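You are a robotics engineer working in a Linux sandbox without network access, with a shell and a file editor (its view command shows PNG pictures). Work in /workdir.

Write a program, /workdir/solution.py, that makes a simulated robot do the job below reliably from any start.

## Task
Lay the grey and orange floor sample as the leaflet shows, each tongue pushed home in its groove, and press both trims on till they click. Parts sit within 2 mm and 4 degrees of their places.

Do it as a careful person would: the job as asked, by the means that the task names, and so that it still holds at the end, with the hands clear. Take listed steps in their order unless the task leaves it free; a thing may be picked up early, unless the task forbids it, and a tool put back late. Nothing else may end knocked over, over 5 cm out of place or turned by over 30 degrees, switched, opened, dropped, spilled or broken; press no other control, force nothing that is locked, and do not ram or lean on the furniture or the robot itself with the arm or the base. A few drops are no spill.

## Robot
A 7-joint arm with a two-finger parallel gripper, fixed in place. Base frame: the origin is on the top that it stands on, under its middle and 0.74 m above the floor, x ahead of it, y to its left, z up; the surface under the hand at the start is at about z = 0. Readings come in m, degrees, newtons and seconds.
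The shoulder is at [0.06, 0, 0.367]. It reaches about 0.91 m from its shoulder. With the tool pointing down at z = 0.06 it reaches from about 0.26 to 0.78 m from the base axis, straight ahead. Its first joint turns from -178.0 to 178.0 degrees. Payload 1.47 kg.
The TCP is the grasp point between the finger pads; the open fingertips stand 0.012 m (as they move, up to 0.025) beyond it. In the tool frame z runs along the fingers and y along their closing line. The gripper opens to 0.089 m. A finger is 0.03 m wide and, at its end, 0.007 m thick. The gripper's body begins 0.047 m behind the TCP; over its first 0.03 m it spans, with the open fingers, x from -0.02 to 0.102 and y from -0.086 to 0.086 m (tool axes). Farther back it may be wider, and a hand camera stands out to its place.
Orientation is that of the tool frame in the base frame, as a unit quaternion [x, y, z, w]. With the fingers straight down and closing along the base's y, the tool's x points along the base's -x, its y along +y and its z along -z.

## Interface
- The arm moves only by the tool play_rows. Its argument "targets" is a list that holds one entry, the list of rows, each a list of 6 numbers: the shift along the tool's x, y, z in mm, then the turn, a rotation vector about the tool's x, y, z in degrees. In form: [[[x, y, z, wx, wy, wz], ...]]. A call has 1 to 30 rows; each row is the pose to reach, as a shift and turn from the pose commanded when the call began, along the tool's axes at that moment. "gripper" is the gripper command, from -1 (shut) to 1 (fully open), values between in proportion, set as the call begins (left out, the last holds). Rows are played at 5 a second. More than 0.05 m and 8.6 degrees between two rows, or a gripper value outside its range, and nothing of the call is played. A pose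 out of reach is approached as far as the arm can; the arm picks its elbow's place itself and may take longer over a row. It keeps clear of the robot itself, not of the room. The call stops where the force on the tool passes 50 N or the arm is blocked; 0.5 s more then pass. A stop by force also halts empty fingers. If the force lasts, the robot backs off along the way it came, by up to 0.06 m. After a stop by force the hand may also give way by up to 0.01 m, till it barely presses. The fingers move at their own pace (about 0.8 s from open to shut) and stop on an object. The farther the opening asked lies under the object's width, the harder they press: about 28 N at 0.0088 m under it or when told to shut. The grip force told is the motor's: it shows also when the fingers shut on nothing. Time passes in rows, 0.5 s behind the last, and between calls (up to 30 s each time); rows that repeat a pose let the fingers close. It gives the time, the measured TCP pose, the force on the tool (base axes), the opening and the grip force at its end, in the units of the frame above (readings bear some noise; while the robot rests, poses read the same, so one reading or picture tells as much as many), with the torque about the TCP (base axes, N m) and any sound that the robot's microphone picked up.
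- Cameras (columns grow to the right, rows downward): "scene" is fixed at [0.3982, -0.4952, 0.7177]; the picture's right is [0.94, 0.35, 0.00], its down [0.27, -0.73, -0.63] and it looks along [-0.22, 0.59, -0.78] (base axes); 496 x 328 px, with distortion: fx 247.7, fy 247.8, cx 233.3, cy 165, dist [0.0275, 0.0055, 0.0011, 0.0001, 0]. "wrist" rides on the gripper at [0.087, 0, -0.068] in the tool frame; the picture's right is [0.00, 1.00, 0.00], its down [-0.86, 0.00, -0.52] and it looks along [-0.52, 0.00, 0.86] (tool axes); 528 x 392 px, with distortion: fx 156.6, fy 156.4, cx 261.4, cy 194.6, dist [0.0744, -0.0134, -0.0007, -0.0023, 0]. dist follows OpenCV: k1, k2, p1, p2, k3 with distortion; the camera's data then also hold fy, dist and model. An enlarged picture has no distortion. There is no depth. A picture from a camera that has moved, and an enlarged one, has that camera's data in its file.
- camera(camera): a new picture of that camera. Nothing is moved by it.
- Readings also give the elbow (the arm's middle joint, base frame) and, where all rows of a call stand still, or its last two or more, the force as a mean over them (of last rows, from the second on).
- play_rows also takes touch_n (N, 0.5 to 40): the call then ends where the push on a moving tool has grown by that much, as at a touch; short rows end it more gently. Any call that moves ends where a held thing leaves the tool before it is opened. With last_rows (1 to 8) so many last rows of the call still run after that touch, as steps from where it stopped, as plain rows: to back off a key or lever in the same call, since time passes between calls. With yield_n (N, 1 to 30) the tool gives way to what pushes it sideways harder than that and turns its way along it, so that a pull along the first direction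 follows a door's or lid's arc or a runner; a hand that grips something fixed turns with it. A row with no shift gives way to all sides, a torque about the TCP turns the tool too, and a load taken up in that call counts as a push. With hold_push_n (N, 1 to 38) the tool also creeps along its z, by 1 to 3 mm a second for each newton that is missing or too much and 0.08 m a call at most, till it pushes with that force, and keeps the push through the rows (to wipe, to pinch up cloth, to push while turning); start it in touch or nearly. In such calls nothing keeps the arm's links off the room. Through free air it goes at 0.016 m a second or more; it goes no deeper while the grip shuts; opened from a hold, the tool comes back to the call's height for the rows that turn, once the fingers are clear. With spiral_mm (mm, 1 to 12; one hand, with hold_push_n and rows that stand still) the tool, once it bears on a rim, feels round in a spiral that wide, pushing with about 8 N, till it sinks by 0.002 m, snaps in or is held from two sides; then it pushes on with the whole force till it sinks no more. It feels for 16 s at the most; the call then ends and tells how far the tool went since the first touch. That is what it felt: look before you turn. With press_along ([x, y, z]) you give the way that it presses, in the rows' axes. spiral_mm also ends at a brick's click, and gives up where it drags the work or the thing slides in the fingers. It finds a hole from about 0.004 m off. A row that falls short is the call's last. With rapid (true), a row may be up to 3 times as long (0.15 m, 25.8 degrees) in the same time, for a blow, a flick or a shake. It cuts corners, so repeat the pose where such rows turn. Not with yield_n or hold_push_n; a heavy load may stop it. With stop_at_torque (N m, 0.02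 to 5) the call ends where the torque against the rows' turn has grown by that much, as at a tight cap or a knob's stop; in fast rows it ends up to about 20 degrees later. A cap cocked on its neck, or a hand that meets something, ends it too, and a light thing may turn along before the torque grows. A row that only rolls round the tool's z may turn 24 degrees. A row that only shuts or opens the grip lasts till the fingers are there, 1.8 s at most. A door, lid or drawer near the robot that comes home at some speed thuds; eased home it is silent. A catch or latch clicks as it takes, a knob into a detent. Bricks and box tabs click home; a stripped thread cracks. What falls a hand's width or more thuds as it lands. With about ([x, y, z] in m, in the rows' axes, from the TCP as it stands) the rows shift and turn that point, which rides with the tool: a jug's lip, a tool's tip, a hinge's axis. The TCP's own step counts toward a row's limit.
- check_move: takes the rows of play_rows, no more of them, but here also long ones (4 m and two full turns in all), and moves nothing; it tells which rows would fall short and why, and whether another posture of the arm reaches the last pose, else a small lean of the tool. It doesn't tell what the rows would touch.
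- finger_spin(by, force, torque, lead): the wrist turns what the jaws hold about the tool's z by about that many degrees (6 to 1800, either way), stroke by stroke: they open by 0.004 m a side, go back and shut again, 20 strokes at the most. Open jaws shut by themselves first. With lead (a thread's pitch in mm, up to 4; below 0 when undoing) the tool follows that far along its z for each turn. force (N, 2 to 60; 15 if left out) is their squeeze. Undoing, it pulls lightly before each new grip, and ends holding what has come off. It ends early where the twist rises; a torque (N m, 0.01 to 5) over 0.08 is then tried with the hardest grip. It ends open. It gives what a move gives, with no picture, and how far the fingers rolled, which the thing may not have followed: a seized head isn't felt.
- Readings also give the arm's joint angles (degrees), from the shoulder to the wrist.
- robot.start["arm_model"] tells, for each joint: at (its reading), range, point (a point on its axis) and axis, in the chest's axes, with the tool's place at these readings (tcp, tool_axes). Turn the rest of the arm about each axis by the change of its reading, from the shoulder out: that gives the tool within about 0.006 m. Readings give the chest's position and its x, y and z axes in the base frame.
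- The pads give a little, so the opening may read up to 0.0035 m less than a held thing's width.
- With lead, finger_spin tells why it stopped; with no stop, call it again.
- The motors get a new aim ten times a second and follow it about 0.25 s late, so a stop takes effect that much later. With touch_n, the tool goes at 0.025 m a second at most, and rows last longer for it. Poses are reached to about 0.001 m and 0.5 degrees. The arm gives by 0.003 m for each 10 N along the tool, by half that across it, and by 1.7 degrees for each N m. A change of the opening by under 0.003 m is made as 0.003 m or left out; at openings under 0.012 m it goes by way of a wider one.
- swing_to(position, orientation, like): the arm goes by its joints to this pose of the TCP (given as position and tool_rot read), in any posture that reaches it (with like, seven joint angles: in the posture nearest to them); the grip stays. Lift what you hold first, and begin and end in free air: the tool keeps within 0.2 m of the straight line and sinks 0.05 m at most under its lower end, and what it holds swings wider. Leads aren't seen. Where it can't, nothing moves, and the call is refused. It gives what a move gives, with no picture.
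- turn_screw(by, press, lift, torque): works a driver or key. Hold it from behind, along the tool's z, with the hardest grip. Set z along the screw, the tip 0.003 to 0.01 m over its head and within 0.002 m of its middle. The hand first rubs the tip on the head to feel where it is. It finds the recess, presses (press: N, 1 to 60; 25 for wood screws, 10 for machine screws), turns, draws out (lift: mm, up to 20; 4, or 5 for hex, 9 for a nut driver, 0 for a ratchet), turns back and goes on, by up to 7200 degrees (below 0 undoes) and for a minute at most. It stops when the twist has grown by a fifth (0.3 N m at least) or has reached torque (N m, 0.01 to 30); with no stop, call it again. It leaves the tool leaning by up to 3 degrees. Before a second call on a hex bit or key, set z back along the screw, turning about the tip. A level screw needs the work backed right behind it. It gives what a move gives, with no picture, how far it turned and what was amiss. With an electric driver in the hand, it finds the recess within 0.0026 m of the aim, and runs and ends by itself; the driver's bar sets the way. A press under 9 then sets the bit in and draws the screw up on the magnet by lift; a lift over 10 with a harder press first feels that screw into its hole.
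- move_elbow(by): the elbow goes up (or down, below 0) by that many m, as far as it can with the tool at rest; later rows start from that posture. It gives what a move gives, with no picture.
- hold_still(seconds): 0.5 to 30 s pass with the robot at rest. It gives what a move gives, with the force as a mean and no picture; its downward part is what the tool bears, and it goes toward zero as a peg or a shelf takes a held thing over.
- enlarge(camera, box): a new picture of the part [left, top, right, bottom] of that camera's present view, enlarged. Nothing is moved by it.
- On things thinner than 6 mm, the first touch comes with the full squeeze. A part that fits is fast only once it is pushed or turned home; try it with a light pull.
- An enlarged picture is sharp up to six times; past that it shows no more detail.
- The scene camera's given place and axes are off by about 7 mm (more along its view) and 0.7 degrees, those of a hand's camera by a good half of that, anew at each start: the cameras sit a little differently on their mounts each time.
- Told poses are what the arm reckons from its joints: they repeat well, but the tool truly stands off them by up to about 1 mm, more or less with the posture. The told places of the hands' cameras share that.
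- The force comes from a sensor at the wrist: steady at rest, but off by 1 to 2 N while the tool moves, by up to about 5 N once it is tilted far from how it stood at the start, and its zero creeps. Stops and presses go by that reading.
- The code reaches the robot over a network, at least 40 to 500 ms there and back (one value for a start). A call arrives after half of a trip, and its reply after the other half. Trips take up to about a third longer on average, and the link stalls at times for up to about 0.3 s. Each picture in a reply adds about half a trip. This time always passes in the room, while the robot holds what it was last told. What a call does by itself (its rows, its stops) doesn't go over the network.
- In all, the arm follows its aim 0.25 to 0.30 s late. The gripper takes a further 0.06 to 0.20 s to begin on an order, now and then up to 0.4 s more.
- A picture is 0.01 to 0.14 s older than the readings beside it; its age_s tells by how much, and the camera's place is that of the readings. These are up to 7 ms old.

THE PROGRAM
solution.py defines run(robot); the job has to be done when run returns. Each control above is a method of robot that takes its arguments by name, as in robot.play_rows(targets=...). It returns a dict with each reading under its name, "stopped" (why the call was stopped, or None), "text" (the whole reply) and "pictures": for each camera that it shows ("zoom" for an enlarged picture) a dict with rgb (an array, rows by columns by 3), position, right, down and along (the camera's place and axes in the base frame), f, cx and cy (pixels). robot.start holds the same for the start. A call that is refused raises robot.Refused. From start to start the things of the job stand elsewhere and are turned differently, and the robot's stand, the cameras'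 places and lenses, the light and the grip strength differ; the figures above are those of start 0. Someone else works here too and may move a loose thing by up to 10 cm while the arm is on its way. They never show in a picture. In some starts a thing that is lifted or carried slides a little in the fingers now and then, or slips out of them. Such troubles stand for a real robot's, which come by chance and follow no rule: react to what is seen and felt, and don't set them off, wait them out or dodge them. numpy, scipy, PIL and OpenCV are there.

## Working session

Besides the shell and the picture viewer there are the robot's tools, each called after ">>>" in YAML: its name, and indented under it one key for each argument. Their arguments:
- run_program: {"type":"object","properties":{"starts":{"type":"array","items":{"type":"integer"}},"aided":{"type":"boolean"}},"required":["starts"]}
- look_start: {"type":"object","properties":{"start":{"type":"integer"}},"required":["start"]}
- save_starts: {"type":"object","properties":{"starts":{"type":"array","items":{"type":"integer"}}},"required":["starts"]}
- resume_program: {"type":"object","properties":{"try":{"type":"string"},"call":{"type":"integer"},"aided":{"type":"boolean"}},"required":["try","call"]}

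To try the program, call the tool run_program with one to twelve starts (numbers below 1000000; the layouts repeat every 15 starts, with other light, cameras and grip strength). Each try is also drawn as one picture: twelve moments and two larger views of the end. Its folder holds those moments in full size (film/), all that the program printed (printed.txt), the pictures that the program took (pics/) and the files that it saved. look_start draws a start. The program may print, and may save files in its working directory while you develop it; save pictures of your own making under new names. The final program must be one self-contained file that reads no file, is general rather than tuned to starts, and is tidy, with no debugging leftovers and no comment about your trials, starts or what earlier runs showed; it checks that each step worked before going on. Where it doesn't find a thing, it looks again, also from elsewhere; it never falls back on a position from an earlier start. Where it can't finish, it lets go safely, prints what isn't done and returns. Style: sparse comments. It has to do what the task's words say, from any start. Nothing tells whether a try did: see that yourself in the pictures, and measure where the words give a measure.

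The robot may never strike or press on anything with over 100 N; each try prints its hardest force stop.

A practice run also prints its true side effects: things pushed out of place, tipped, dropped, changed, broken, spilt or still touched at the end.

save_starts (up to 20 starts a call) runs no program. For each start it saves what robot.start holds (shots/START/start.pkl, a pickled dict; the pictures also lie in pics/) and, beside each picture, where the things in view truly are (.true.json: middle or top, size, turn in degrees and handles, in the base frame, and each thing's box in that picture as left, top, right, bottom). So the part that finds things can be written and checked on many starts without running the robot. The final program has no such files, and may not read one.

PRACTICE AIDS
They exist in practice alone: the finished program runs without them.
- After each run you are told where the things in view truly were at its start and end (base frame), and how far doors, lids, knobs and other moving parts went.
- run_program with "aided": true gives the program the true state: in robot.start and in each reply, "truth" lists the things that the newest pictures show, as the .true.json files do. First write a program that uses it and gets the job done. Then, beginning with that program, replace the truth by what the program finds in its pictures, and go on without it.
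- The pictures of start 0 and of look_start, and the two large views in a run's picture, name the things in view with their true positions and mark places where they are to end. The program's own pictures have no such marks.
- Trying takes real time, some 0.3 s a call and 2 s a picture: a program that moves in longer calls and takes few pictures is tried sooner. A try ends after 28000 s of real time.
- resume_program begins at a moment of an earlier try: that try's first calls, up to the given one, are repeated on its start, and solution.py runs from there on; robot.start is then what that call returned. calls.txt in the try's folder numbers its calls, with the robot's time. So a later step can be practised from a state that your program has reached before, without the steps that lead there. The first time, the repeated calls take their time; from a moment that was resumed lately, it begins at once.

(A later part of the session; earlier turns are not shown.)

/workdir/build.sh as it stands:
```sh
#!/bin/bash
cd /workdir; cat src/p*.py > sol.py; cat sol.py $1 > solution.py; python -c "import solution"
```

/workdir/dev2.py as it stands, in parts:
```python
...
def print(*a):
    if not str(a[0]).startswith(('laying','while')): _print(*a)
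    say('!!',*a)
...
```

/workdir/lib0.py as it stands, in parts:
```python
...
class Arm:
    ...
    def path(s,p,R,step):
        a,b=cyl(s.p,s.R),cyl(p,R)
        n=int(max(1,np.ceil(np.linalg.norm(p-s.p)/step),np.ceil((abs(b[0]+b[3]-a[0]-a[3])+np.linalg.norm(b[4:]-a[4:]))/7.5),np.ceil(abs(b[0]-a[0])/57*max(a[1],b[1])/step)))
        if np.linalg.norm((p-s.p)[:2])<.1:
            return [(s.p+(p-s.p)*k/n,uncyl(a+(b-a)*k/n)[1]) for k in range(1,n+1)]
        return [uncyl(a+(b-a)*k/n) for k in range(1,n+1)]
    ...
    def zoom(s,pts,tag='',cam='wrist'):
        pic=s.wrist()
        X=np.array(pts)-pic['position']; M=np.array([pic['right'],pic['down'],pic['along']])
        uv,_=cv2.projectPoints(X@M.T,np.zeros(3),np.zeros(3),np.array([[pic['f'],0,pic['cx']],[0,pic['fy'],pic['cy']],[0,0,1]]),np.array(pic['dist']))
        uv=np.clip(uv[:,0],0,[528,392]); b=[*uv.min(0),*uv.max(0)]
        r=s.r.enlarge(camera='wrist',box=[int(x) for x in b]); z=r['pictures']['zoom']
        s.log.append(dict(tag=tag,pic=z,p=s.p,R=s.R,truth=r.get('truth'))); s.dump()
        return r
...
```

>>> run_program:
  starts: [243,244,245,246,247,253,258,259,260,261,262,266]

```text
start 243: the program ran to its end; ended at 1414 s after 1148 calls; force stops 0; side effects: none; picture: runs/061_start243/film.png
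truly, at the start (base frame, m): sample board middle [0.549, 0.031, 0.017], turned 40.0 degrees; orange floor block middle [0.714, 0.203, 0.011], turned 45.0 degrees; orange floor block middle [0.787, 0.271, 0.011], turned 135.0 degrees; grey floor block middle [0.313, -0.225, 0.011], turned 46.0 degrees; grey floor block middle [0.383, -0.153, 0.011], turned 46.0 degrees; orange floor block middle [0.651, 0.271, 0.011], turned -45.0 degrees; orange floor block middle [0.648, 0.397, 0.011], turned 175.0 degrees; grey floor block middle [0.249, -0.163, 0.011], turned 136.0 degrees; grey floor block middle [0.317, -0.089, 0.011], turned 46.0 degrees; orange floor block middle [0.585, 0.337, 0.011], turned -45.0 degrees; long edge trim middle [0.234, -0.076, 0.011], turned 46.0 degrees; short edge trim middle [0.197, -0.039, 0.011], turned 136.0 degrees; trim tray middle [0.284, -0.124, 0.006], turned 46.0 degrees; floor sample leaflet middle [0.29, 0.29, 0.133], turned 45.0 degrees
truly, at the end (base frame, m): sample board middle [0.549, 0.031, 0.017], turned 39.0 degrees; orange floor block middle [0.525, 0.033, 0.027], turned 39.0 degrees; orange floor block middle [0.449, 0.04, 0.027], turned 39.0 degrees; grey floor block middle [0.518, -0.043, 0.027], turned 39.0 degrees; grey floor block middle [0.559, -0.009, 0.027], turned 39.0 degrees; orange floor block middle [0.566, 0.067, 0.027], turned 39.0 degrees; orange floor block middle [0.49, 0.075, 0.027], turned 39.0 degrees; grey floor block middle [0.532, 0.109, 0.027], turned 39.0 degrees; grey floor block middle [0.483, -0.002, 0.027], turned 39.0 degrees; orange floor block middle [0.601, 0.026, 0.027], turned 39.0 degrees; long edge trim middle [0.587, -0.04, 0.027], turned 39.0 degrees; short edge trim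 middle [0.592, 0.102, 0.027], turned 39.0 degrees; trim tray middle [0.284, -0.124, 0.006], turned 46.0 degrees; floor sample leaflet middle [0.29, 0.29, 0.133], turned 45.0 degrees; block tray middle [0.686, 0.304, 0.006], turned 45.0 degrees
laying the grey block: the part does not go down on the board
laying the orange block: the part does not go down on the board
The floor sample is laid and both trims have clicked on.

start 244: the program ran to its end; ended at 1303 s after 938 calls; force stops 0; side effects: none; picture: runs/061_start244/film.png
truly, at the start (base frame, m): sample board middle [0.388, -0.278, 0.017], turned -105.0 degrees; orange floor block middle [0.152, -0.239, 0.011], turned 180.0 degrees; orange floor block middle [0.02, -0.436, 0.011], turned 171.0 degrees; grey floor block middle [0.735, -0.23, 0.011], turned 180.0 degrees; grey floor block middle [0.635, -0.229, 0.011], turned 180.0 degrees; orange floor block middle [0.148, -0.332, 0.011], turned 90.0 degrees; orange floor block middle [0.052, -0.332, 0.011], turned 180.0 degrees; grey floor block middle [0.718, -0.311, 0.011], turned 175.0 degrees; grey floor block middle [0.634, -0.322, 0.011], turned 180.0 degrees; orange floor block middle [0.148, -0.425, 0.011], turned 90.0 degrees; long edge trim middle [0.682, -0.391, 0.011], turned 180.0 degrees; short edge trim middle [0.682, -0.443, 0.011], turned -90.0 degrees; teal t-shirt middle [-0.039, -0.619, 0.035], its own corners (two of the hem, then the upper outer ends) [[-0.099, -0.643, 0.001], [-0.048, -0.596, 0.001], [0.067, -0.63, 0.001], [-0.014, -0.658, 0.001]], the middle of its top edge [-0.023, -0.64, 0.077], 17% lying open; block tray middle [0.1, -0.33, 0.006], turned 180.0 degrees; floor sample leaflet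 middle [0.367, -0.603, 0.133], turned -180.0 degrees
truly, at the end (base frame, m): sample board middle [0.388, -0.278, 0.017], turned -105.0 degrees; orange floor block middle [0.475, -0.228, 0.027], turned -105.0 degrees; orange floor block middle [0.342, -0.304, 0.027], turned -105.0 degrees; grey floor block middle [0.423, -0.213, 0.027], turned -105.0 degrees; grey floor block middle [0.356, -0.252, 0.027], turned -105.0 degrees; orange floor block middle [0.408, -0.266, 0.027], turned -105.0 degrees; orange floor block middle [0.461, -0.28, 0.027], turned -105.0 degrees; grey floor block middle [0.447, -0.332, 0.027], turned -105.0 degrees; grey floor block middle [0.37, -0.199, 0.027], turned -105.0 degrees; orange floor block middle [0.394, -0.318, 0.027], turned -105.0 degrees; long edge trim middle [0.315, -0.243, 0.027], turned 75.0 degrees; short edge trim middle [0.393, -0.361, 0.027], turned -105.0 degrees; floor sample leaflet middle [0.367, -0.603, 0.133], turned -180.0 degrees; trim tray middle [0.683, -0.321, 0.006], turned 180.0 degrees; block tray middle [0.1, -0.33, 0.006], turned 180.0 degrees
The floor sample is laid and both trims have clicked on.

start 245: the program ran to its end; ended at 1091 s after 908 calls; force stops 0; side effects: none; picture: runs/061_start245/film.png
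truly, at the start (base frame, m): sample board middle [0.387, -0.3, 0.017], turned 179.0 degrees; orange floor block middle [0.152, -0.189, 0.011], turned 180.0 degrees; orange floor block middle [0.042, -0.253, 0.011], turned 7.0 degrees; grey floor block middle [0.732, -0.189, 0.011], turned 180.0 degrees; grey floor block middle [0.632, -0.189, 0.011], turned 180.0 degrees; orange floor block middle [0.148, -0.282, 0.011], turned 90.0 degrees; orange floor block middle [0.027, -0.338, 0.011], turned 115.0 degrees; grey floor block middle [0.749, -0.281, 0.011], turned -144.0 degrees; grey floor block middle [0.632, -0.282, 0.011], turned 180.0 degrees; orange floor block middle [0.148, -0.375, 0.011], turned 90.0 degrees; long edge trim middle [0.68, -0.35, 0.011], turned 180.0 degrees; short edge trim middle [0.68, -0.402, 0.011], turned -90.0 degrees
truly, at the end (base frame, m): sample board middle [0.387, -0.3, 0.017], turned 179.0 degrees; orange floor block middle [0.457, -0.372, 0.027], turned 179.0 degrees; orange floor block middle [0.403, -0.372, 0.027], turned 179.0 degrees; grey floor block middle [0.458, -0.318, 0.027], turned 179.0 degrees; grey floor block middle [0.404, -0.263, 0.027], turned 179.0 degrees; orange floor block middle [0.404, -0.318, 0.027], turned 179.0 degrees; orange floor block middle [0.35, -0.317, 0.027], turned 179.0 degrees; grey floor block middle [0.349, -0.371, 0.027], turned 179.0 degrees; grey floor block middle [0.458, -0.264, 0.027], turned 179.0 degrees; orange floor block middle [0.35, -0.263, 0.027], turned 179.0 degrees; long edge trim middle [0.402, -0.222, 0.027], turned 179.0 degrees; short edge trim middle [0.308, -0.327, 0.027], turned 179.0 degrees; floor sample leaflet middle [0.374, -0.55, 0.133], turned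 180.0 degrees; block tray middle [0.1, -0.28, 0.006], turned 180.0 degrees; trim tray middle [0.68, -0.28, 0.006], turned 180.0 degrees
The floor sample is laid and both trims have clicked on.

start 246: the program ran to its end; ended at 1049 s after 879 calls; force stops 0; side effects: none; picture: runs/061_start246/film.png
truly, at the start (base frame, m): sample board middle [0.371, -0.345, 0.017], turned -175.0 degrees; orange floor block middle [0.152, -0.239, 0.011], turned 180.0 degrees; orange floor block middle [0.052, -0.235, 0.011], turned -90.0 degrees; grey floor block middle [0.732, -0.239, 0.011], turned 180.0 degrees; grey floor block middle [0.632, -0.239, 0.011], turned 180.0 degrees; orange floor block middle [0.148, -0.332, 0.011], turned 90.0 degrees; orange floor block middle [0.067, -0.364, 0.011], turned 102.0 degrees; grey floor block middle [0.714, -0.322, 0.011], turned -54.0 degrees; grey floor block middle [0.632, -0.332, 0.011], turned 180.0 degrees; orange floor block middle [0.148, -0.425, 0.011], turned 90.0 degrees; long edge trim middle [0.68, -0.4, 0.011], turned 180.0 degrees; short edge trim middle [0.68, -0.452, 0.011], turned -90.0 degrees; block tray middle [0.1, -0.33, 0.006], turned 180.0 degrees; teal t-shirt middle [-0.039, -0.619, 0.035], its own corners (two of the hem, then the upper outer ends) [[-0.099, -0.643, 0.001], [-0.048, -0.596, 0.001], [0.067, -0.63, 0.001], [-0.015, -0.658, 0.001]], the middle of its top edge [-0.023, -0.64, 0.077], 17% lying open
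truly, at the end (base frame, m): sample board middle [0.371, -0.345, 0.017], turned -175.0 degrees; orange floor block middle [0.394, -0.414, 0.027], turned -175.0 degrees; orange floor block middle [0.448, -0.41, 0.027], turned -175.0 degrees; grey floor block middle [0.444, -0.356, 0.027], turned -175.0 degrees; grey floor block middle [0.385, -0.307, 0.027], turned -175.0 degrees; orange floor block middle [0.39, -0.36, 0.027], turned -175.0 degrees; orange floor block middle [0.336, -0.365, 0.027], turned -175.0 degrees; grey floor block middle [0.341, -0.419, 0.027], turned -175.0 degrees; grey floor block middle [0.439, -0.302, 0.027], turned -175.0 degrees; orange floor block middle [0.331, -0.311, 0.027], turned -175.0 degrees; long edge trim middle [0.38, -0.265, 0.027], turned -175.0 degrees; short edge trim middle [0.295, -0.378, 0.027], turned -175.0 degrees; floor sample leaflet middle [0.39, -0.6, 0.133], turned 180.0 degrees; block tray middle [0.1, -0.33, 0.006], turned 180.0 degrees; trim tray middle [0.68, -0.33, 0.006], turned 180.0 degrees
The floor sample is laid and both trims have clicked on.

start 247: the program ran to its end; ended at 1471 s after 1104 calls; force stops 0; side effects: none; picture: runs/061_start247/film.png
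truly, at the start (base frame, m): sample board middle [0.382, -0.248, 0.017], turned 4.0 degrees; orange floor block middle [0.152, -0.189, 0.011], turned 180.0 degrees; orange floor block middle [0.052, -0.185, 0.011], turned -90.0 degrees; grey floor block middle [0.732, -0.189, 0.011], turned 180.0 degrees; grey floor block middle [0.632, -0.189, 0.011], turned 180.0 degrees; orange floor block middle [0.148, -0.282, 0.011], turned 90.0 degrees; orange floor block middle [0.016, -0.35, 0.011], turned 130.0 degrees; grey floor block middle [0.732, -0.278, 0.011], turned -90.0 degrees; grey floor block middle [0.632, -0.282, 0.011], turned 180.0 degrees; orange floor block middle [0.148, -0.375, 0.011], turned 90.0 degrees; long edge trim middle [0.68, -0.35, 0.011], turned -180.0 degrees; short edge trim middle [0.68, -0.402, 0.011], turned -90.0 degrees; block tray middle [0.1, -0.28, 0.006], turned 180.0 degrees; teal t-shirt middle [-0.039, -0.569, 0.035], its own corners (two of the hem, then the upper outer ends) [[-0.099, -0.593, 0.001], [-0.048, -0.546, 0.001], [0.067, -0.58, 0.001], [-0.014, -0.608, 0.001]], the middle of its top edge [-0.023, -0.59, 0.077], 17% lying open; floor sample leaflet middle [0.367, -0.555, 0.133], turned -180.0 degrees
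truly, at the end (base frame, m): sample board middle [0.382, -0.248, 0.017], turned 4.0 degrees; orange floor block middle [0.361, -0.178, 0.027], turned 4.0 degrees; orange floor block middle [0.307, -0.182, 0.027], turned 4.0 degrees; grey floor block middle [0.31, -0.236, 0.027], turned 4.0 degrees; grey floor block middle [0.368, -0.286, 0.027], turned 4.0 degrees; orange floor block middle [0.364, -0.232, 0.027], turned 4.0 degrees; orange floor block middle [0.418, -0.229, 0.027], turned 4.0 degrees; grey floor block middle [0.415, -0.175, 0.027], turned 4.0 degrees; grey floor block middle [0.314, -0.29, 0.027], turned 4.0 degrees; orange floor block middle [0.421, -0.283, 0.027], turned 4.0 degrees; long edge trim middle [0.372, -0.328, 0.027], turned -176.0 degrees; short edge trim middle [0.459, -0.216, 0.027], turned -176.0 degrees; floor sample leaflet middle [0.367, -0.555, 0.133], turned -180.0 degrees; block tray middle [0.1, -0.28, 0.006], turned 180.0 degrees; trim tray middle [0.68, -0.28, 0.006], turned 180.0 degrees
laying the orange block: stopped in row 1: the held thing left the tool; the commanded pose is now the measured one
laying the orange block: stopped in row 6: the held thing left the tool; the commanded pose is now the measured one
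The floor sample is laid and both trims have clicked on.

start 253: the program ran to its end; ended at 1265 s after 930 calls; force stops 0; side effects: none; picture: runs/061_start253/film.png
truly, at the start (base frame, m): sample board middle [0.379, -0.294, 0.017], turned 178.0 degrees; orange floor block middle [0.152, -0.189, 0.011], turned 180.0 degrees; orange floor block middle [0.052, -0.185, 0.011], turned -90.0 degrees; grey floor block middle [0.732, -0.189, 0.011], turned 180.0 degrees; grey floor block middle [0.632, -0.189, 0.011], turned 180.0 degrees; orange floor block middle [0.148, -0.282, 0.011], turned 90.0 degrees; orange floor block middle [0.055, -0.37, 0.011], turned -109.0 degrees; grey floor block middle [0.732, -0.278, 0.011], turned -90.0 degrees; grey floor block middle [0.632, -0.282, 0.011], turned 180.0 degrees; orange floor block middle [0.148, -0.375, 0.011], turned 90.0 degrees; long edge trim middle [0.68, -0.35, 0.011], turned -180.0 degrees; short edge trim middle [0.68, -0.402, 0.011], turned -90.0 degrees; floor sample leaflet middle [0.39, -0.55, 0.133], turned -180.0 degrees; teal t-shirt middle [-0.039, -0.569, 0.035], its own corners (two of the hem, then the upper outer ends) [[-0.099, -0.593, 0.001], [-0.048, -0.546, 0.001], [0.067, -0.58, 0.001], [-0.014, -0.608, 0.001]], the middle of its top edge [-0.023, -0.59, 0.077], 17% lying open; block tray middle [0.1, -0.28, 0.006], turned 180.0 degrees
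truly, at the end (base frame, m): sample board middle [0.379, -0.295, 0.017], turned 178.0 degrees; orange floor block middle [0.393, -0.366, 0.027], turned 178.0 degrees; orange floor block middle [0.447, -0.368, 0.027], turned 178.0 degrees; grey floor block middle [0.45, -0.314, 0.027], turned 178.0 degrees; grey floor block middle [0.398, -0.258, 0.027], turned 178.0 degrees; orange floor block middle [0.396, -0.312, 0.027], turned 178.0 degrees; orange floor block middle [0.342, -0.31, 0.027], turned 178.0 degrees; grey floor block middle [0.339, -0.364, 0.027], turned 178.0 degrees; grey floor block middle [0.452, -0.26, 0.027], turned 178.0 degrees; orange floor block middle [0.344, -0.256, 0.027], turned 178.0 degrees; long edge trim middle [0.398, -0.216, 0.027], turned 178.0 degrees; short edge trim middle [0.299, -0.318, 0.027], turned 178.0 degrees; floor sample leaflet middle [0.39, -0.55, 0.133], turned -180.0 degrees; block tray middle [0.1, -0.28, 0.006], turned 180.0 degrees; trim tray middle [0.68, -0.28, 0.006], turned 180.0 degrees
The floor sample is laid and both trims have clicked on.

start 258: the program ran to its end; ended at 1031 s after 941 calls; force stops 0; side effects: none; picture: runs/061_start258/film.png
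truly, at the start (base frame, m): sample board middle [0.549, 0.031, 0.017], turned 40.0 degrees; orange floor block middle [0.714, 0.203, 0.011], turned 45.0 degrees; orange floor block middle [0.787, 0.271, 0.011], turned 135.0 degrees; grey floor block middle [0.313, -0.225, 0.011], turned 46.0 degrees; grey floor block middle [0.383, -0.153, 0.011], turned 46.0 degrees; orange floor block middle [0.651, 0.271, 0.011], turned -45.0 degrees; orange floor block middle [0.648, 0.397, 0.011], turned 175.0 degrees; grey floor block middle [0.249, -0.163, 0.011], turned 136.0 degrees; grey floor block middle [0.317, -0.089, 0.011], turned 46.0 degrees; orange floor block middle [0.585, 0.337, 0.011], turned -45.0 degrees; long edge trim middle [0.234, -0.076, 0.011], turned 46.0 degrees; short edge trim middle [0.197, -0.039, 0.011], turned 136.0 degrees; trim tray middle [0.284, -0.124, 0.006], turned 46.0 degrees
truly, at the end (base frame, m): sample board middle [0.549, 0.031, 0.017], turned 40.0 degrees; orange floor block middle [0.525, 0.033, 0.027], turned 39.0 degrees; orange floor block middle [0.449, 0.04, 0.027], turned 40.0 degrees; grey floor block middle [0.518, -0.043, 0.027], turned 40.0 degrees; grey floor block middle [0.559, -0.009, 0.027], turned 40.0 degrees; orange floor block middle [0.566, 0.067, 0.027], turned 40.0 degrees; orange floor block middle [0.491, 0.075, 0.027], turned 40.0 degrees; grey floor block middle [0.532, 0.109, 0.027], turned 40.0 degrees; grey floor block middle [0.483, -0.002, 0.027], turned 39.0 degrees; orange floor block middle [0.601, 0.026, 0.027], turned 40.0 degrees; long edge trim middle [0.587, -0.04, 0.027], turned 40.0 degrees; short edge trim middle [0.592, 0.101, 0.027], turned 40.0 degrees; trim tray middle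 [0.284, -0.124, 0.006], turned 46.0 degrees; floor sample leaflet middle [0.29, 0.29, 0.133], turned 45.0 degrees; block tray middle [0.686, 0.304, 0.006], turned 45.0 degrees
The floor sample is laid and both trims have clicked on.

start 259: the program ran to its end; ended at 1071 s after 939 calls; force stops 0; side effects: none; picture: runs/061_start259/film.png
truly, at the start (base frame, m): sample board middle [0.388, -0.278, 0.017], turned -105.0 degrees; orange floor block middle [0.152, -0.239, 0.011], turned 180.0 degrees; orange floor block middle [0.02, -0.436, 0.011], turned 171.0 degrees; grey floor block middle [0.735, -0.23, 0.011], turned 180.0 degrees; grey floor block middle [0.635, -0.23, 0.011], turned 180.0 degrees; orange floor block middle [0.148, -0.332, 0.011], turned 90.0 degrees; orange floor block middle [0.052, -0.332, 0.011], turned 180.0 degrees; grey floor block middle [0.718, -0.311, 0.011], turned 175.0 degrees; grey floor block middle [0.634, -0.323, 0.011], turned 180.0 degrees; orange floor block middle [0.148, -0.425, 0.011], turned 90.0 degrees; long edge trim middle [0.682, -0.391, 0.011], turned 180.0 degrees; short edge trim middle [0.682, -0.443, 0.011], turned -90.0 degrees; floor sample leaflet middle [0.367, -0.603, 0.133], turned -180.0 degrees; trim tray middle [0.683, -0.321, 0.006], turned 180.0 degrees; block tray middle [0.1, -0.33, 0.006], turned 180.0 degrees
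truly, at the end (base frame, m): sample board middle [0.388, -0.278, 0.017], turned -105.0 degrees; orange floor block middle [0.475, -0.228, 0.027], turned -105.0 degrees; orange floor block middle [0.342, -0.304, 0.027], turned -105.0 degrees; grey floor block middle [0.423, -0.214, 0.027], turned -105.0 degrees; grey floor block middle [0.356, -0.252, 0.027], turned -105.0 degrees; orange floor block middle [0.408, -0.266, 0.027], turned -105.0 degrees; orange floor block middle [0.461, -0.28, 0.027], turned -105.0 degrees; grey floor block middle [0.446, -0.332, 0.027], turned -105.0 degrees; grey floor block middle [0.37, -0.199, 0.027], turned -105.0 degrees; orange floor block middle [0.394, -0.318, 0.027], turned -105.0 degrees; long edge trim middle [0.315, -0.243, 0.027], turned 75.0 degrees; short edge trim middle [0.393, -0.361, 0.027], turned -105.0 degrees; floor sample leaflet middle [0.367, -0.603, 0.133], turned -180.0 degrees; trim tray middle [0.683, -0.321, 0.006], turned 180.0 degrees; block tray middle [0.1, -0.33, 0.006], turned 180.0 degrees
laying the orange block: the part is no longer where it was
The floor sample is laid and both trims have clicked on.

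start 260: the program ran to its end; ended at 1085 s after 976 calls; force stops 0; side effects: none; picture: runs/061_start260/film.png
truly, at the start (base frame, m): sample board middle [0.387, -0.3, 0.017], turned 179.0 degrees; orange floor block middle [0.152, -0.189, 0.011], turned 180.0 degrees; orange floor block middle [0.042, -0.253, 0.011], turned 7.0 degrees; grey floor block middle [0.732, -0.189, 0.011], turned 180.0 degrees; grey floor block middle [0.632, -0.189, 0.011], turned 180.0 degrees; orange floor block middle [0.148, -0.282, 0.011], turned 90.0 degrees; orange floor block middle [0.027, -0.338, 0.011], turned 115.0 degrees; grey floor block middle [0.749, -0.281, 0.011], turned -144.0 degrees; grey floor block middle [0.632, -0.282, 0.011], turned 180.0 degrees; orange floor block middle [0.148, -0.375, 0.011], turned 90.0 degrees; long edge trim middle [0.68, -0.35, 0.011], turned 180.0 degrees; short edge trim middle [0.68, -0.402, 0.011], turned -90.0 degrees; floor sample leaflet middle [0.374, -0.55, 0.133], turned 180.0 degrees; teal t-shirt middle [-0.039, -0.569, 0.035], its own corners (two of the hem, then the upper outer ends) [[-0.099, -0.593, 0.001], [-0.048, -0.546, 0.001], [0.067, -0.58, 0.001], [-0.015, -0.608, 0.001]], the middle of its top edge [-0.023, -0.59, 0.077], 17% lying open; block tray middle [0.1, -0.28, 0.006], turned 180.0 degrees
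truly, at the end (base frame, m): sample board middle [0.387, -0.3, 0.017], turned 179.0 degrees; orange floor block middle [0.457, -0.372, 0.027], turned 179.0 degrees; orange floor block middle [0.403, -0.372, 0.027], turned 179.0 degrees; grey floor block middle [0.458, -0.318, 0.027], turned 179.0 degrees; grey floor block middle [0.404, -0.263, 0.027], turned 179.0 degrees; orange floor block middle [0.404, -0.318, 0.027], turned 179.0 degrees; orange floor block middle [0.35, -0.317, 0.027], turned 179.0 degrees; grey floor block middle [0.349, -0.371, 0.027], turned 179.0 degrees; grey floor block middle [0.458, -0.264, 0.027], turned 179.0 degrees; orange floor block middle [0.35, -0.263, 0.027], turned 179.0 degrees; long edge trim middle [0.402, -0.222, 0.027], turned 180.0 degrees; short edge trim middle [0.308, -0.327, 0.027], turned 179.0 degrees; floor sample leaflet middle [0.374, -0.55, 0.133], turned 180.0 degrees; block tray middle [0.1, -0.28, 0.006], turned 180.0 degrees; trim tray middle [0.68, -0.28, 0.006], turned 180.0 degrees
laying the orange block: the part is no longer where it was
The floor sample is laid and both trims have clicked on.

start 261: the program ran to its end; ended at 1230 s after 910 calls; force stops 0; side effects: none; picture: runs/061_start261/film.png
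truly, at the start (base frame, m): sample board middle [0.371, -0.345, 0.017], turned -175.0 degrees; orange floor block middle [0.152, -0.239, 0.011], turned 180.0 degrees; orange floor block middle [0.052, -0.235, 0.011], turned -90.0 degrees; grey floor block middle [0.732, -0.239, 0.011], turned 180.0 degrees; grey floor block middle [0.632, -0.239, 0.011], turned 180.0 degrees; orange floor block middle [0.148, -0.332, 0.011], turned 90.0 degrees; orange floor block middle [0.067, -0.364, 0.011], turned 102.0 degrees; grey floor block middle [0.714, -0.322, 0.011], turned -54.0 degrees; grey floor block middle [0.632, -0.332, 0.011], turned 180.0 degrees; orange floor block middle [0.148, -0.425, 0.011], turned 90.0 degrees; long edge trim middle [0.68, -0.4, 0.011], turned 180.0 degrees; short edge trim middle [0.68, -0.452, 0.011], turned -90.0 degrees; floor sample leaflet middle [0.39, -0.6, 0.133], turned 180.0 degrees; trim tray middle [0.68, -0.33, 0.006], turned 180.0 degrees
truly, at the end (base frame, m): sample board middle [0.372, -0.345, 0.017], turned -175.0 degrees; orange floor block middle [0.394, -0.414, 0.027], turned -175.0 degrees; orange floor block middle [0.448, -0.41, 0.027], turned -175.0 degrees; grey floor block middle [0.444, -0.356, 0.027], turned -175.0 degrees; grey floor block middle [0.385, -0.306, 0.027], turned -175.0 degrees; orange floor block middle [0.39, -0.36, 0.027], turned -175.0 degrees; orange floor block middle [0.336, -0.365, 0.027], turned -175.0 degrees; grey floor block middle [0.34, -0.419, 0.027], turned -175.0 degrees; grey floor block middle [0.439, -0.302, 0.027], turned -175.0 degrees; orange floor block middle [0.331, -0.311, 0.027], turned -175.0 degrees; long edge trim middle [0.38, -0.265, 0.027], turned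 -175.0 degrees; short edge trim middle [0.295, -0.378, 0.027], turned -175.0 degrees; floor sample leaflet middle [0.39, -0.6, 0.133], turned 180.0 degrees; block tray middle [0.1, -0.33, 0.006], turned 180.0 degrees; trim tray middle [0.68, -0.33, 0.006], turned 180.0 degrees
laying the orange block: the part is no longer where it was
The floor sample is laid and both trims have clicked on.

start 262: the program ran to its end; ended at 1160 s after 1061 calls; force stops 0; side effects: none; picture: runs/061_start262/film.png
truly, at the start (base frame, m): sample board middle [0.382, -0.248, 0.017], turned 4.0 degrees; orange floor block middle [0.152, -0.189, 0.011], turned 180.0 degrees; orange floor block middle [0.052, -0.185, 0.011], turned -90.0 degrees; grey floor block middle [0.732, -0.189, 0.011], turned 180.0 degrees; grey floor block middle [0.632, -0.189, 0.011], turned 180.0 degrees; orange floor block middle [0.148, -0.282, 0.011], turned 90.0 degrees; orange floor block middle [0.016, -0.35, 0.011], turned 130.0 degrees; grey floor block middle [0.732, -0.278, 0.011], turned -90.0 degrees; grey floor block middle [0.632, -0.282, 0.011], turned 180.0 degrees; orange floor block middle [0.148, -0.375, 0.011], turned 90.0 degrees; long edge trim middle [0.68, -0.35, 0.011], turned -180.0 degrees; short edge trim middle [0.68, -0.402, 0.011], turned -90.0 degrees; floor sample leaflet middle [0.367, -0.555, 0.133], turned -180.0 degrees; teal t-shirt middle [-0.039, -0.569, 0.035], its own corners (two of the hem, then the upper outer ends) [[-0.099, -0.593, 0.001], [-0.048, -0.546, 0.001], [0.067, -0.58, 0.001], [-0.014, -0.608, 0.001]], the middle of its top edge [-0.023, -0.59, 0.077], 17% lying open; block tray middle [0.1, -0.28, 0.006], turned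 180.0 degrees
truly, at the end (base frame, m): sample board middle [0.382, -0.248, 0.017], turned 4.0 degrees; orange floor block middle [0.361, -0.178, 0.027], turned 4.0 degrees; orange floor block middle [0.307, -0.182, 0.027], turned 4.0 degrees; grey floor block middle [0.31, -0.236, 0.027], turned 4.0 degrees; grey floor block middle [0.368, -0.286, 0.027], turned 4.0 degrees; orange floor block middle [0.364, -0.232, 0.027], turned 4.0 degrees; orange floor block middle [0.418, -0.229, 0.027], turned 4.0 degrees; grey floor block middle [0.415, -0.175, 0.027], turned 4.0 degrees; grey floor block middle [0.314, -0.289, 0.027], turned 4.0 degrees; orange floor block middle [0.422, -0.283, 0.027], turned 4.0 degrees; long edge trim middle [0.372, -0.328, 0.027], turned -176.0 degrees; short edge trim middle [0.459, -0.216, 0.027], turned -176.0 degrees; floor sample leaflet middle [0.367, -0.555, 0.133], turned -180.0 degrees; block tray middle [0.1, -0.28, 0.006], turned 180.0 degrees; trim tray middle [0.68, -0.28, 0.006], turned -180.0 degrees
laying the grey block: the part is no longer where it was
The floor sample is laid and both trims have clicked on.

start 266: the program ran to its end; ended at 1287 s after 909 calls; force stops 0; side effects: none; picture: runs/061_start266/film.png
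truly, at the start (base frame, m): sample board middle [0.383, -0.349, 0.017], turned -173.0 degrees; orange floor block middle [0.152, -0.239, 0.011], turned 180.0 degrees; orange floor block middle [0.061, -0.426, 0.011], turned -132.0 degrees; grey floor block middle [0.732, -0.239, 0.011], turned 180.0 degrees; grey floor block middle [0.632, -0.239, 0.011], turned 180.0 degrees; orange floor block middle [0.148, -0.332, 0.011], turned 90.0 degrees; orange floor block middle [0.052, -0.332, 0.011], turned 180.0 degrees; grey floor block middle [0.732, -0.328, 0.011], turned -90.0 degrees; grey floor block middle [0.632, -0.332, 0.011], turned 180.0 degrees; orange floor block middle [0.148, -0.425, 0.011], turned 90.0 degrees; long edge trim middle [0.68, -0.4, 0.011], turned -180.0 degrees; short edge trim middle [0.68, -0.452, 0.011], turned -90.0 degrees; block tray middle [0.1, -0.33, 0.006], turned 180.0 degrees; floor sample leaflet middle [0.356, -0.6, 0.133], turned 179.0 degrees
truly, at the end (base frame, m): sample board middle [0.383, -0.349, 0.017], turned -173.0 degrees; orange floor block middle [0.462, -0.411, 0.027], turned -173.0 degrees; orange floor block middle [0.348, -0.37, 0.027], turned -173.0 degrees; grey floor block middle [0.456, -0.357, 0.027], turned -173.0 degrees; grey floor block middle [0.396, -0.31, 0.027], turned -173.0 degrees; orange floor block middle [0.402, -0.363, 0.027], turned -173.0 degrees; orange floor block middle [0.408, -0.417, 0.027], turned -173.0 degrees; grey floor block middle [0.354, -0.423, 0.027], turned -173.0 degrees; grey floor block middle [0.449, -0.303, 0.027], turned -173.0 degrees; orange floor block middle [0.342, -0.316, 0.027], turned -173.0 degrees; long edge trim middle [0.389, -0.269, 0.027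], turned -173.0 degrees; short edge trim middle [0.308, -0.384, 0.027], turned -173.0 degrees; floor sample leaflet middle [0.356, -0.6, 0.133], turned 179.0 degrees; block tray middle [0.1, -0.33, 0.006], turned 180.0 degrees; trim tray middle [0.68, -0.33, 0.006], turned -180.0 degrees
laying the orange block: the part is no longer where it was
The floor sample is laid and both trims have clicked on.
```

```bash
cd /workdir && cat > end061.txt <<'EOF'
243;549 31 39;O 525 33 39;O 449 40 39;G 518 -43 39;G 559 -9 39;O 566 67 39;O 490 75 39;G 532 109 39;G 483 -2 39;O 601 26 39;L 587 -40 39;S 592 102 39
244;388 -278 -105;O 475 -228 -105;O 342 -304 -105;G 423 -213 -105;G 356 -252 -105;O 408 -266 -105;O 461 -280 -105;G 447 -332 -105;G 370 -199 -105;O 394 -318 -105;L 315 -243 75;S 393 -361 -105
245;387 -300 179;O 457 -372 179;O 403 -372 179;G 458 -318 179;G 404 -263 179;O 404 -318 179;O 350 -317 179;G 349 -371 179;G 458 -264 179;O 350 -263 179;L 402 -222 179;S 308 -327 179
246;371 -345 -175;O 394 -414 -175;O 448 -410 -175;G 444 -356 -175;G 385 -307 -175;O 390 -360 -175;O 336 -365 -175;G 341 -419 -175;G 439 -302 -175;O 331 -311 -175;L 380 -265 -175;S 295 -378 -175
247;382 -248 4;O 361 -178 4;O 307 -182 4;G 310 -236 4;G 368 -286 4;O 364 -232 4;O 418 -229 4;G 415 -175 4;G 314 -290 4;O 421 -283 4;L 372 -328 -176;S 459 -216 -176
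253;379 -295 178;O 393 -366 178;O 447 -368 178;G 450 -314 178;G 398 -258 178;O 396 -312 178;O 342 -310 178;G 339 -364 178;G 452 -260 178;O 344 -256 178;L 398 -216 178;S 299 -318 178
258;549 31 40;O 525 33 39;O 449 40 40;G 518 -43 40;G 559 -9 40;O 566 67 40;O 491 75 40;G 532 109 40;G 483 -2 39;O 601 26 40;L 587 -40 40;S 592 101 40
259;388 -278 -105;O 475 -228 -105;O 342 -304 -105;G 423 -214 -105;G 356 -252 -105;O 408 -266 -105;O 461 -280 -105;G 446 -332 -105;G 370 -199 -105;O 394 -318 -105;L 315 -243 75;S 393 -361 -105
260;387 -300 179;O 457 -372 179;O 403 -372 179;G 458 -318 179;G 404 -263 179;O 404 -318 179;O 350 -317 179;G 349 -371 179;G 458 -264 179;O 350 -263 179;L 402 -222 180;S 308 -327 179
261;372 -345 -175;O 394 -414 -175;O 448 -410 -175;G 444 -356 -175;G 385 -306 -175;O 390 -360 -175;O 336 -365 -175;G 340 -419 -175;G 439 -302 -175;O 331 -311 -175;L 380 -265 -175;S 295 -378 -175
262;382 -248 4;O 361 -178 4;O 307 -182 4;G 310 -236 4;G 368 -286 4;O 364 -232 4;O 418 -229 4;G 415 -175 4;G 314 -289 4;O 422 -283 4;L 372 -328 -176;S 459 -216 -176
266;383 -349 -173;O 462 -411 -173;O 348 -370 -173;G 456 -357 -173;G 396 -310 -173;O 402 -363 -173;O 408 -417 -173;G 354 -423 -173;G 449 -303 -173;O 342 -316 -173;L 389 -269 -173;S 308 -384 -173
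EOF
python meas.py end061.txt 1; cat runs/061_start243/printed.txt; ls runs/061_start243/pics | wc -l; awk '{print $1":"$2":"substr($4,1,5)}' runs/061_start243/calls.txt | tr '\n' ' ' | fold -w 4000 | head -0; sed -n 1,3p runs/061_start243/calls.txt; ls runs/061_start243/pics | head; cat mkres2.py
```

```text
243 worst offset 1.6 mm, worst turn 0.5 deg, parts 11
244 worst offset 1.4 mm, worst turn 0.0 deg, parts 11
245 worst offset 1.5 mm, worst turn 0.5 deg, parts 11
246 worst offset 1.6 mm, worst turn 0.2 deg, parts 11
247 worst offset 0.8 mm, worst turn 0.4 deg, parts 11
253 worst offset 1.4 mm, worst turn 0.3 deg, parts 11
258 worst offset 1.5 mm, worst turn 0.6 deg, parts 11
259 worst offset 1.2 mm, worst turn 0.1 deg, parts 11
260 worst offset 1.5 mm, worst turn 0.5 deg, parts 11
261 worst offset 1.0 mm, worst turn 0.3 deg, parts 11
262 worst offset 0.9 mm, worst turn 0.4 deg, parts 11
266 worst offset 1.1 mm, worst turn 0.3 deg, parts 11
mean residual per part (board axes, mm)
[[-0.4 -0.3 -0.4 -0.9 -0.6 -0.7 -0.5 -0.5 -0.4  0.2 -0.1]
 [ 0.4  0.5  0.4  0.3  0.3  0.3  0.1  0.2  0.2 -0.2 -0.5]]
laying the grey block: the part does not go down on the board
laying the orange block: the part does not go down on the board
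The floor sample is laid and both trims have clicked on.
270
1 0.8 s play_rows
2 1.1 s enlarge
3 2.9 s enlarge
000_scene.json
000_scene.png
000_wrist.json
000_wrist.png
002_zoom.json
002_zoom.png
003_zoom.json
003_zoom.png
020_zoom.json
020_zoom.png
# resume solution from a saved state: mkres2.py STATE nLaid lost(0/1) [extra file]
import sys,pickle,numpy as np,subprocess
l=pickle.load(open(sys.argv[1],'rb')); n=int(sys.argv[2]); lost=int(sys.argv[3])
subprocess.run(['./build.sh','dev.py'])
A=lambda x:'np.array(%r)'%np.array(x).tolist()
s=open('solution.py').read()
s+=f'''
def _work(self):
    self.board,self.mount,self.wood,self.arm.leaflet={A(l['board'])},{A(l['mount'])},{A(l['wood'])},{A(l['leaflet'])}
    self.laid=steps()[:{n}]
    if {lost}: self.last_held=self.board@steps()[{n}][1]; self.leads=[self.last_held[:3,3]]
    for kind, place in steps()[len(self.laid):]:
        self.attempt(f"laying the {{NAMES[kind]}}", lambda: self.lay(kind, place), 6)
        self.laid.append((kind, place))
        self.arm.clicked, self.last_held = False, None
Job.work=_work
_r=run
def run(robot):
    st=robot.start
    st['pictures']={{c:robot.camera(camera=c)['pictures'][c] for c in('scene','wrist')}}
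    _r(robot); _print('\\n'.join(t[:150] for t in TXT if 'nofollow' not in t and not t.startswith('  board')))
'''
if len(sys.argv)>4: s+=open(sys.argv[4]).read()
open('solution.py','w').write(s)
```

View /workdir/runs/061_start243/film.png

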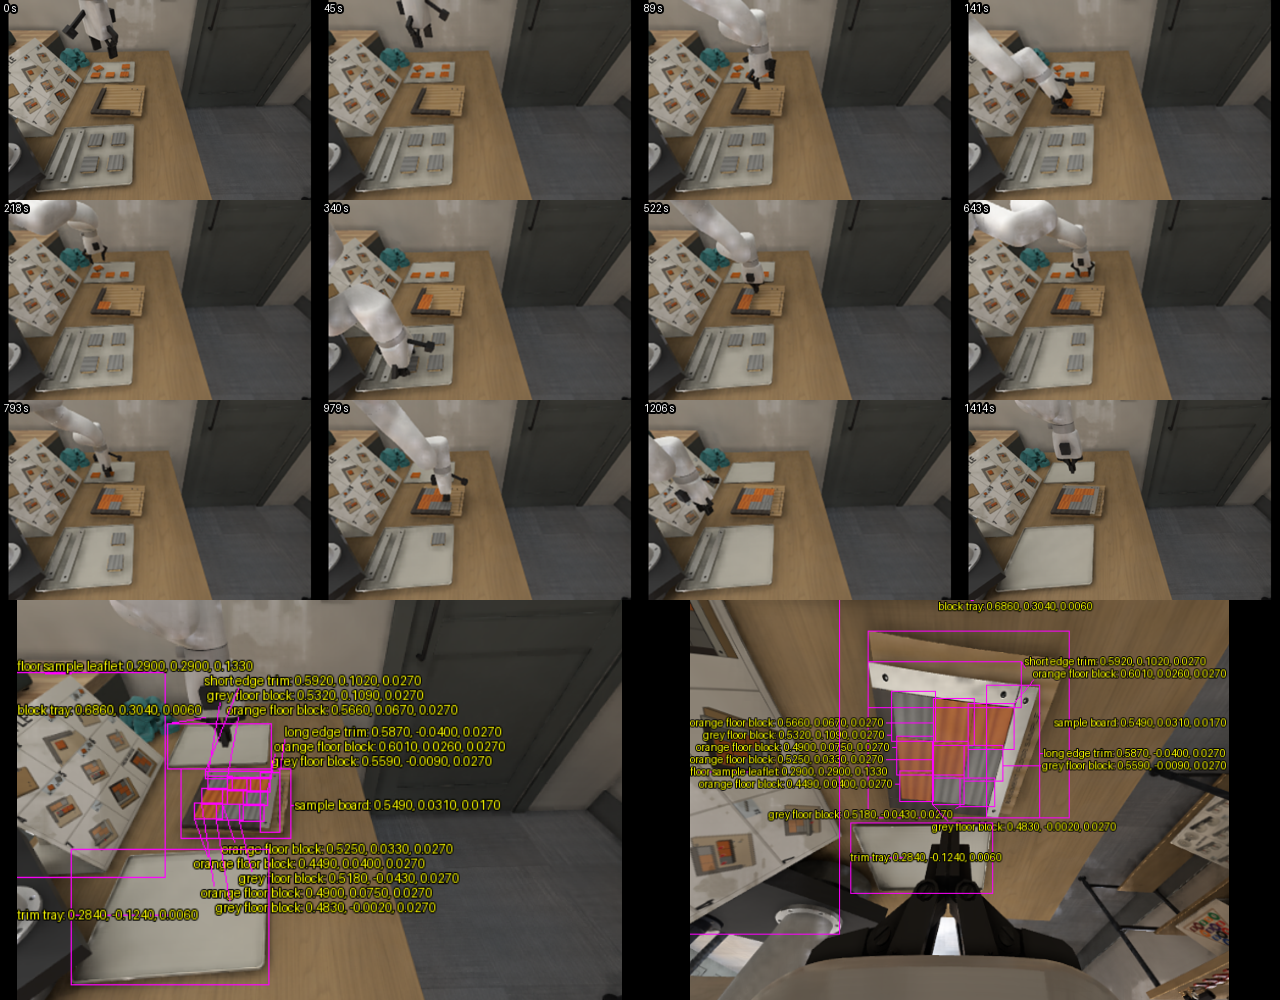

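```bash
cd /workdir && awk '$2>255 && $2<345 {printf "%s:%s:%s ", $1, $2, substr($4,1,5)}' runs/061_start243/calls.txt; echo; python - <<'EOF'
import json,glob,os,numpy as np
T={int(l.split()[0]):float(l.split()[1]) for l in open('/workdir/runs/061_start243/calls.txt')}
prev=None
for f in sorted(glob.glob('/workdir/runs/061_start243/pics/*zoom.json'),key=lambda f:int(os.path.basename(f).split('_')[0])):
    j=json.load(open(f)); n=int(os.path.basename(f).split('_')[0])
    if 240<T.get(n,0)<800: print(n,T.get(n),np.round(j['position'],3),np.round(j['along'],2))
EOF
```

```text
209:258.4:play_ 210:260.0:play_ 211:261.5:play_ 212:261.7:check 213:263.3:play_ 214:264.2:play_ 215:265.7:play_ 216:266.7:play_ 217:268.2:play_ 218:269.2:play_ 219:270.1:play_ 220:272.5:play_ 221:275.2:play_ 222:276.8:play_ 223:277.0:check 224:278.6:play_ 225:279.5:play_ 226:281.0:play_ 227:282.0:play_ 228:283.5:play_ 229:284.4:play_ 230:285.4:play_ 231:287.8:play_ 232:289.9:play_ 233:291.5:play_ 234:291.8:check 235:293.5:play_ 236:294.5:play_ 237:296.0:swing 238:297.1:play_ 239:298.2:play_ 240:298.4:enlar 241:298.8:enlar 242:299.3:check 243:300.8:play_ 244:302.3:play_ 245:304.0:play_ 246:304.9:play_ 247:306.0:play_ 248:307.0:play_ 249:307.2:enlar 250:310.8:check 251:312.3:play_ 252:313.5:play_ 253:314.4:play_ 254:315.5:play_ 255:316.4:play_ 256:317.9:swing 257:319.0:play_ 258:320.2:play_ 259:321.2:play_ 260:322.1:play_ 261:323.1:play_ 262:323.3:enlar 263:323.8:enlar 264:324.3:check 265:325.4:play_ 266:326.4:play_ 267:327.5:play_ 268:328.6:play_ 269:329.8:play_ 270:330.9:play_ 271:331.8:play_ 272:333.1:play_ 273:334.0:play_ 274:335.9:play_ 275:336.8:play_ 276:337.0:enlar 277:338.6:play_ 278:339.6:play_ 279:342.7:play_ 280:344.6:play_ 
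206 251.2 [0.648 0.404 0.223] [-0.45  0.26 -0.86]
207 252.2 [0.648 0.404 0.223] [-0.45  0.26 -0.86]
222 276.8 [0.653 0.471 0.147] [-0.03 -0.36 -0.93]
230 285.4 [0.56  0.025 0.156] [-0.23  0.28 -0.93]
231 287.8 [0.56  0.026 0.156] [-0.23  0.28 -0.93]
277 338.6 [ 0.583 -0.021  0.293] [-0.25  0.45 -0.86]
278 339.6 [ 0.583 -0.021  0.293] [-0.25  0.45 -0.86]
287 353.6 [ 0.311 -0.071  0.398] [ 0.2   0.19 -0.96]
301 367.7 [ 0.255 -0.157  0.209] [ 0.26  0.45 -0.86]
302 368.9 [ 0.255 -0.157  0.209] [ 0.26  0.45 -0.86]
315 380.2 [ 0.31  -0.22   0.131] [-0.37  0.36 -0.86]
326 393.3 [0.485 0.044 0.139] [ 0.4   0.33 -0.85]
327 394.4 [0.485 0.044 0.139] [ 0.4   0.33 -0.85]
336 410.8 [0.485 0.045 0.138] [ 0.43  0.35 -0.83]
337 412.4 [0.485 0.045 0.138] [ 0.43  0.35 -0.83]
345 420.2 [0.484 0.042 0.132] [ 0.46  0.37 -0.81]
346 421.3 [0.484 0.042 0.132] [ 0.46  0.37 -0.81]
355 431.3 [0.484 0.044 0.135] [ 0.45  0.36 -0.82]
356 431.5 [0.484 0.044 0.135] [ 0.45  0.36 -0.82]
364 443.3 [0.485 0.043 0.138] [ 0.44  0.34 -0.83]
365 444.5 [0.485 0.043 0.138] [ 0.44  0.34 -0.83]
400 485.0 [ 0.296 -0.138  0.4  ] [ 0.24  0.14 -0.96]
414 499.7 [ 0.255 -0.156  0.209] [ 0.13  0.5  -0.86]
415 501.3 [ 0.255 -0.156  0.209] [ 0.13  0.5  -0.86]
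426 517.5 [ 0.31  -0.223  0.13 ] [-0.37  0.36 -0.85]
436 530.4 [0.486 0.043 0.139] [ 0.4   0.33 -0.86]
437 531.3 [0.486 0.043 0.139] [ 0.4   0.33 -0.86]
486 590.2 [0.589 0.08  0.291] [-0.37 -0.37 -0.85]
487 591.1 [0.589 0.08  0.291] [-0.37 -0.37 -0.85]
499 608.8 [ 0.323 -0.081  0.21 ] [-0.14  0.5  -0.86]
500 609.8 [ 0.323 -0.081  0.21 ] [-0.14  0.5  -0.86]
510 621.2 [ 0.377 -0.148  0.13 ] [-0.38  0.36 -0.85]
520 630.7 [ 0.561 -0.06   0.14 ] [-0.33  0.4  -0.85]
521 632.3 [ 0.561 -0.06   0.14 ] [-0.33  0.4  -0.85]
560 689.0 [ 0.595 -0.009  0.292] [-0.37  0.37 -0.86]
561 690.0 [ 0.595 -0.009  0.292] [-0.37  0.37 -0.86]
568 700.7 [0.715 0.217 0.226] [-0.45  0.26 -0.86]
569 701.0 [0.715 0.217 0.226] [-0.45  0.26 -0.86]
576 706.9 [0.774 0.264 0.13 ] [-0.37 -0.36 -0.86]
586 717.3 [0.612 0.076 0.14 ] [-0.4  -0.32 -0.86]
587 718.2 [0.612 0.076 0.14 ] [-0.4  -0.32 -0.86]
627 764.3 [0.588 0.079 0.29 ] [-0.37 -0.36 -0.85]
628 764.5 [0.588 0.079 0.29 ] [-0.37 -0.36 -0.85]
634 772.4 [0.645 0.272 0.224] [-0.26 -0.45 -0.86]
635 772.6 [0.645 0.272 0.224] [-0.26 -0.45 -0.86]
645 782.5 [0.711 0.21  0.131] [-0.36  0.37 -0.86]
```

```bash
cd /workdir && python - <<'EOF'
import json,glob,os,numpy as np,cv2
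d='/workdir/runs/061_start243/pics/'
fs=sorted(glob.glob(d+'*zoom.json'),key=lambda f:int(os.path.basename(f).split('_')[0]))
P=[(int(os.path.basename(f).split('_')[0]),json.load(open(f))) for f in fs]
low=[n for n,j in P if j['position'][2]<0.15]
print(low)
ims=[]
for n in (326,336,345,355,364,436,327,337,346,356,365,437):
    im=cv2.imread(d+'%03d_zoom.png'%n); s=320/max(im.shape[:2]); im=cv2.resize(im,None,fx=s,fy=s,interpolation=cv2.INTER_AREA)
    c=np.zeros((320,320,3),np.uint8); c[:im.shape[0],:im.shape[1]]=im; cv2.putText(c,str(n),(4,16),0,.6,(0,255,255),2); ims.append(c)
cv2.imwrite('v/m243.png',np.vstack([np.hstack(ims[i:i+4]) for i in (0,4,8)]))
EOF
```

```text
[222, 315, 326, 327, 336, 337, 345, 346, 355, 356, 364, 365, 426, 436, 437, 510, 520, 521, 576, 586, 587, 645, 655, 656, 662, 663, 737, 746, 747, 806, 816, 817, 871, 881, 882, 937, 946, 947, 1043, 1054, 1055, 1061, 1062, 1149, 1159, 1160]
```

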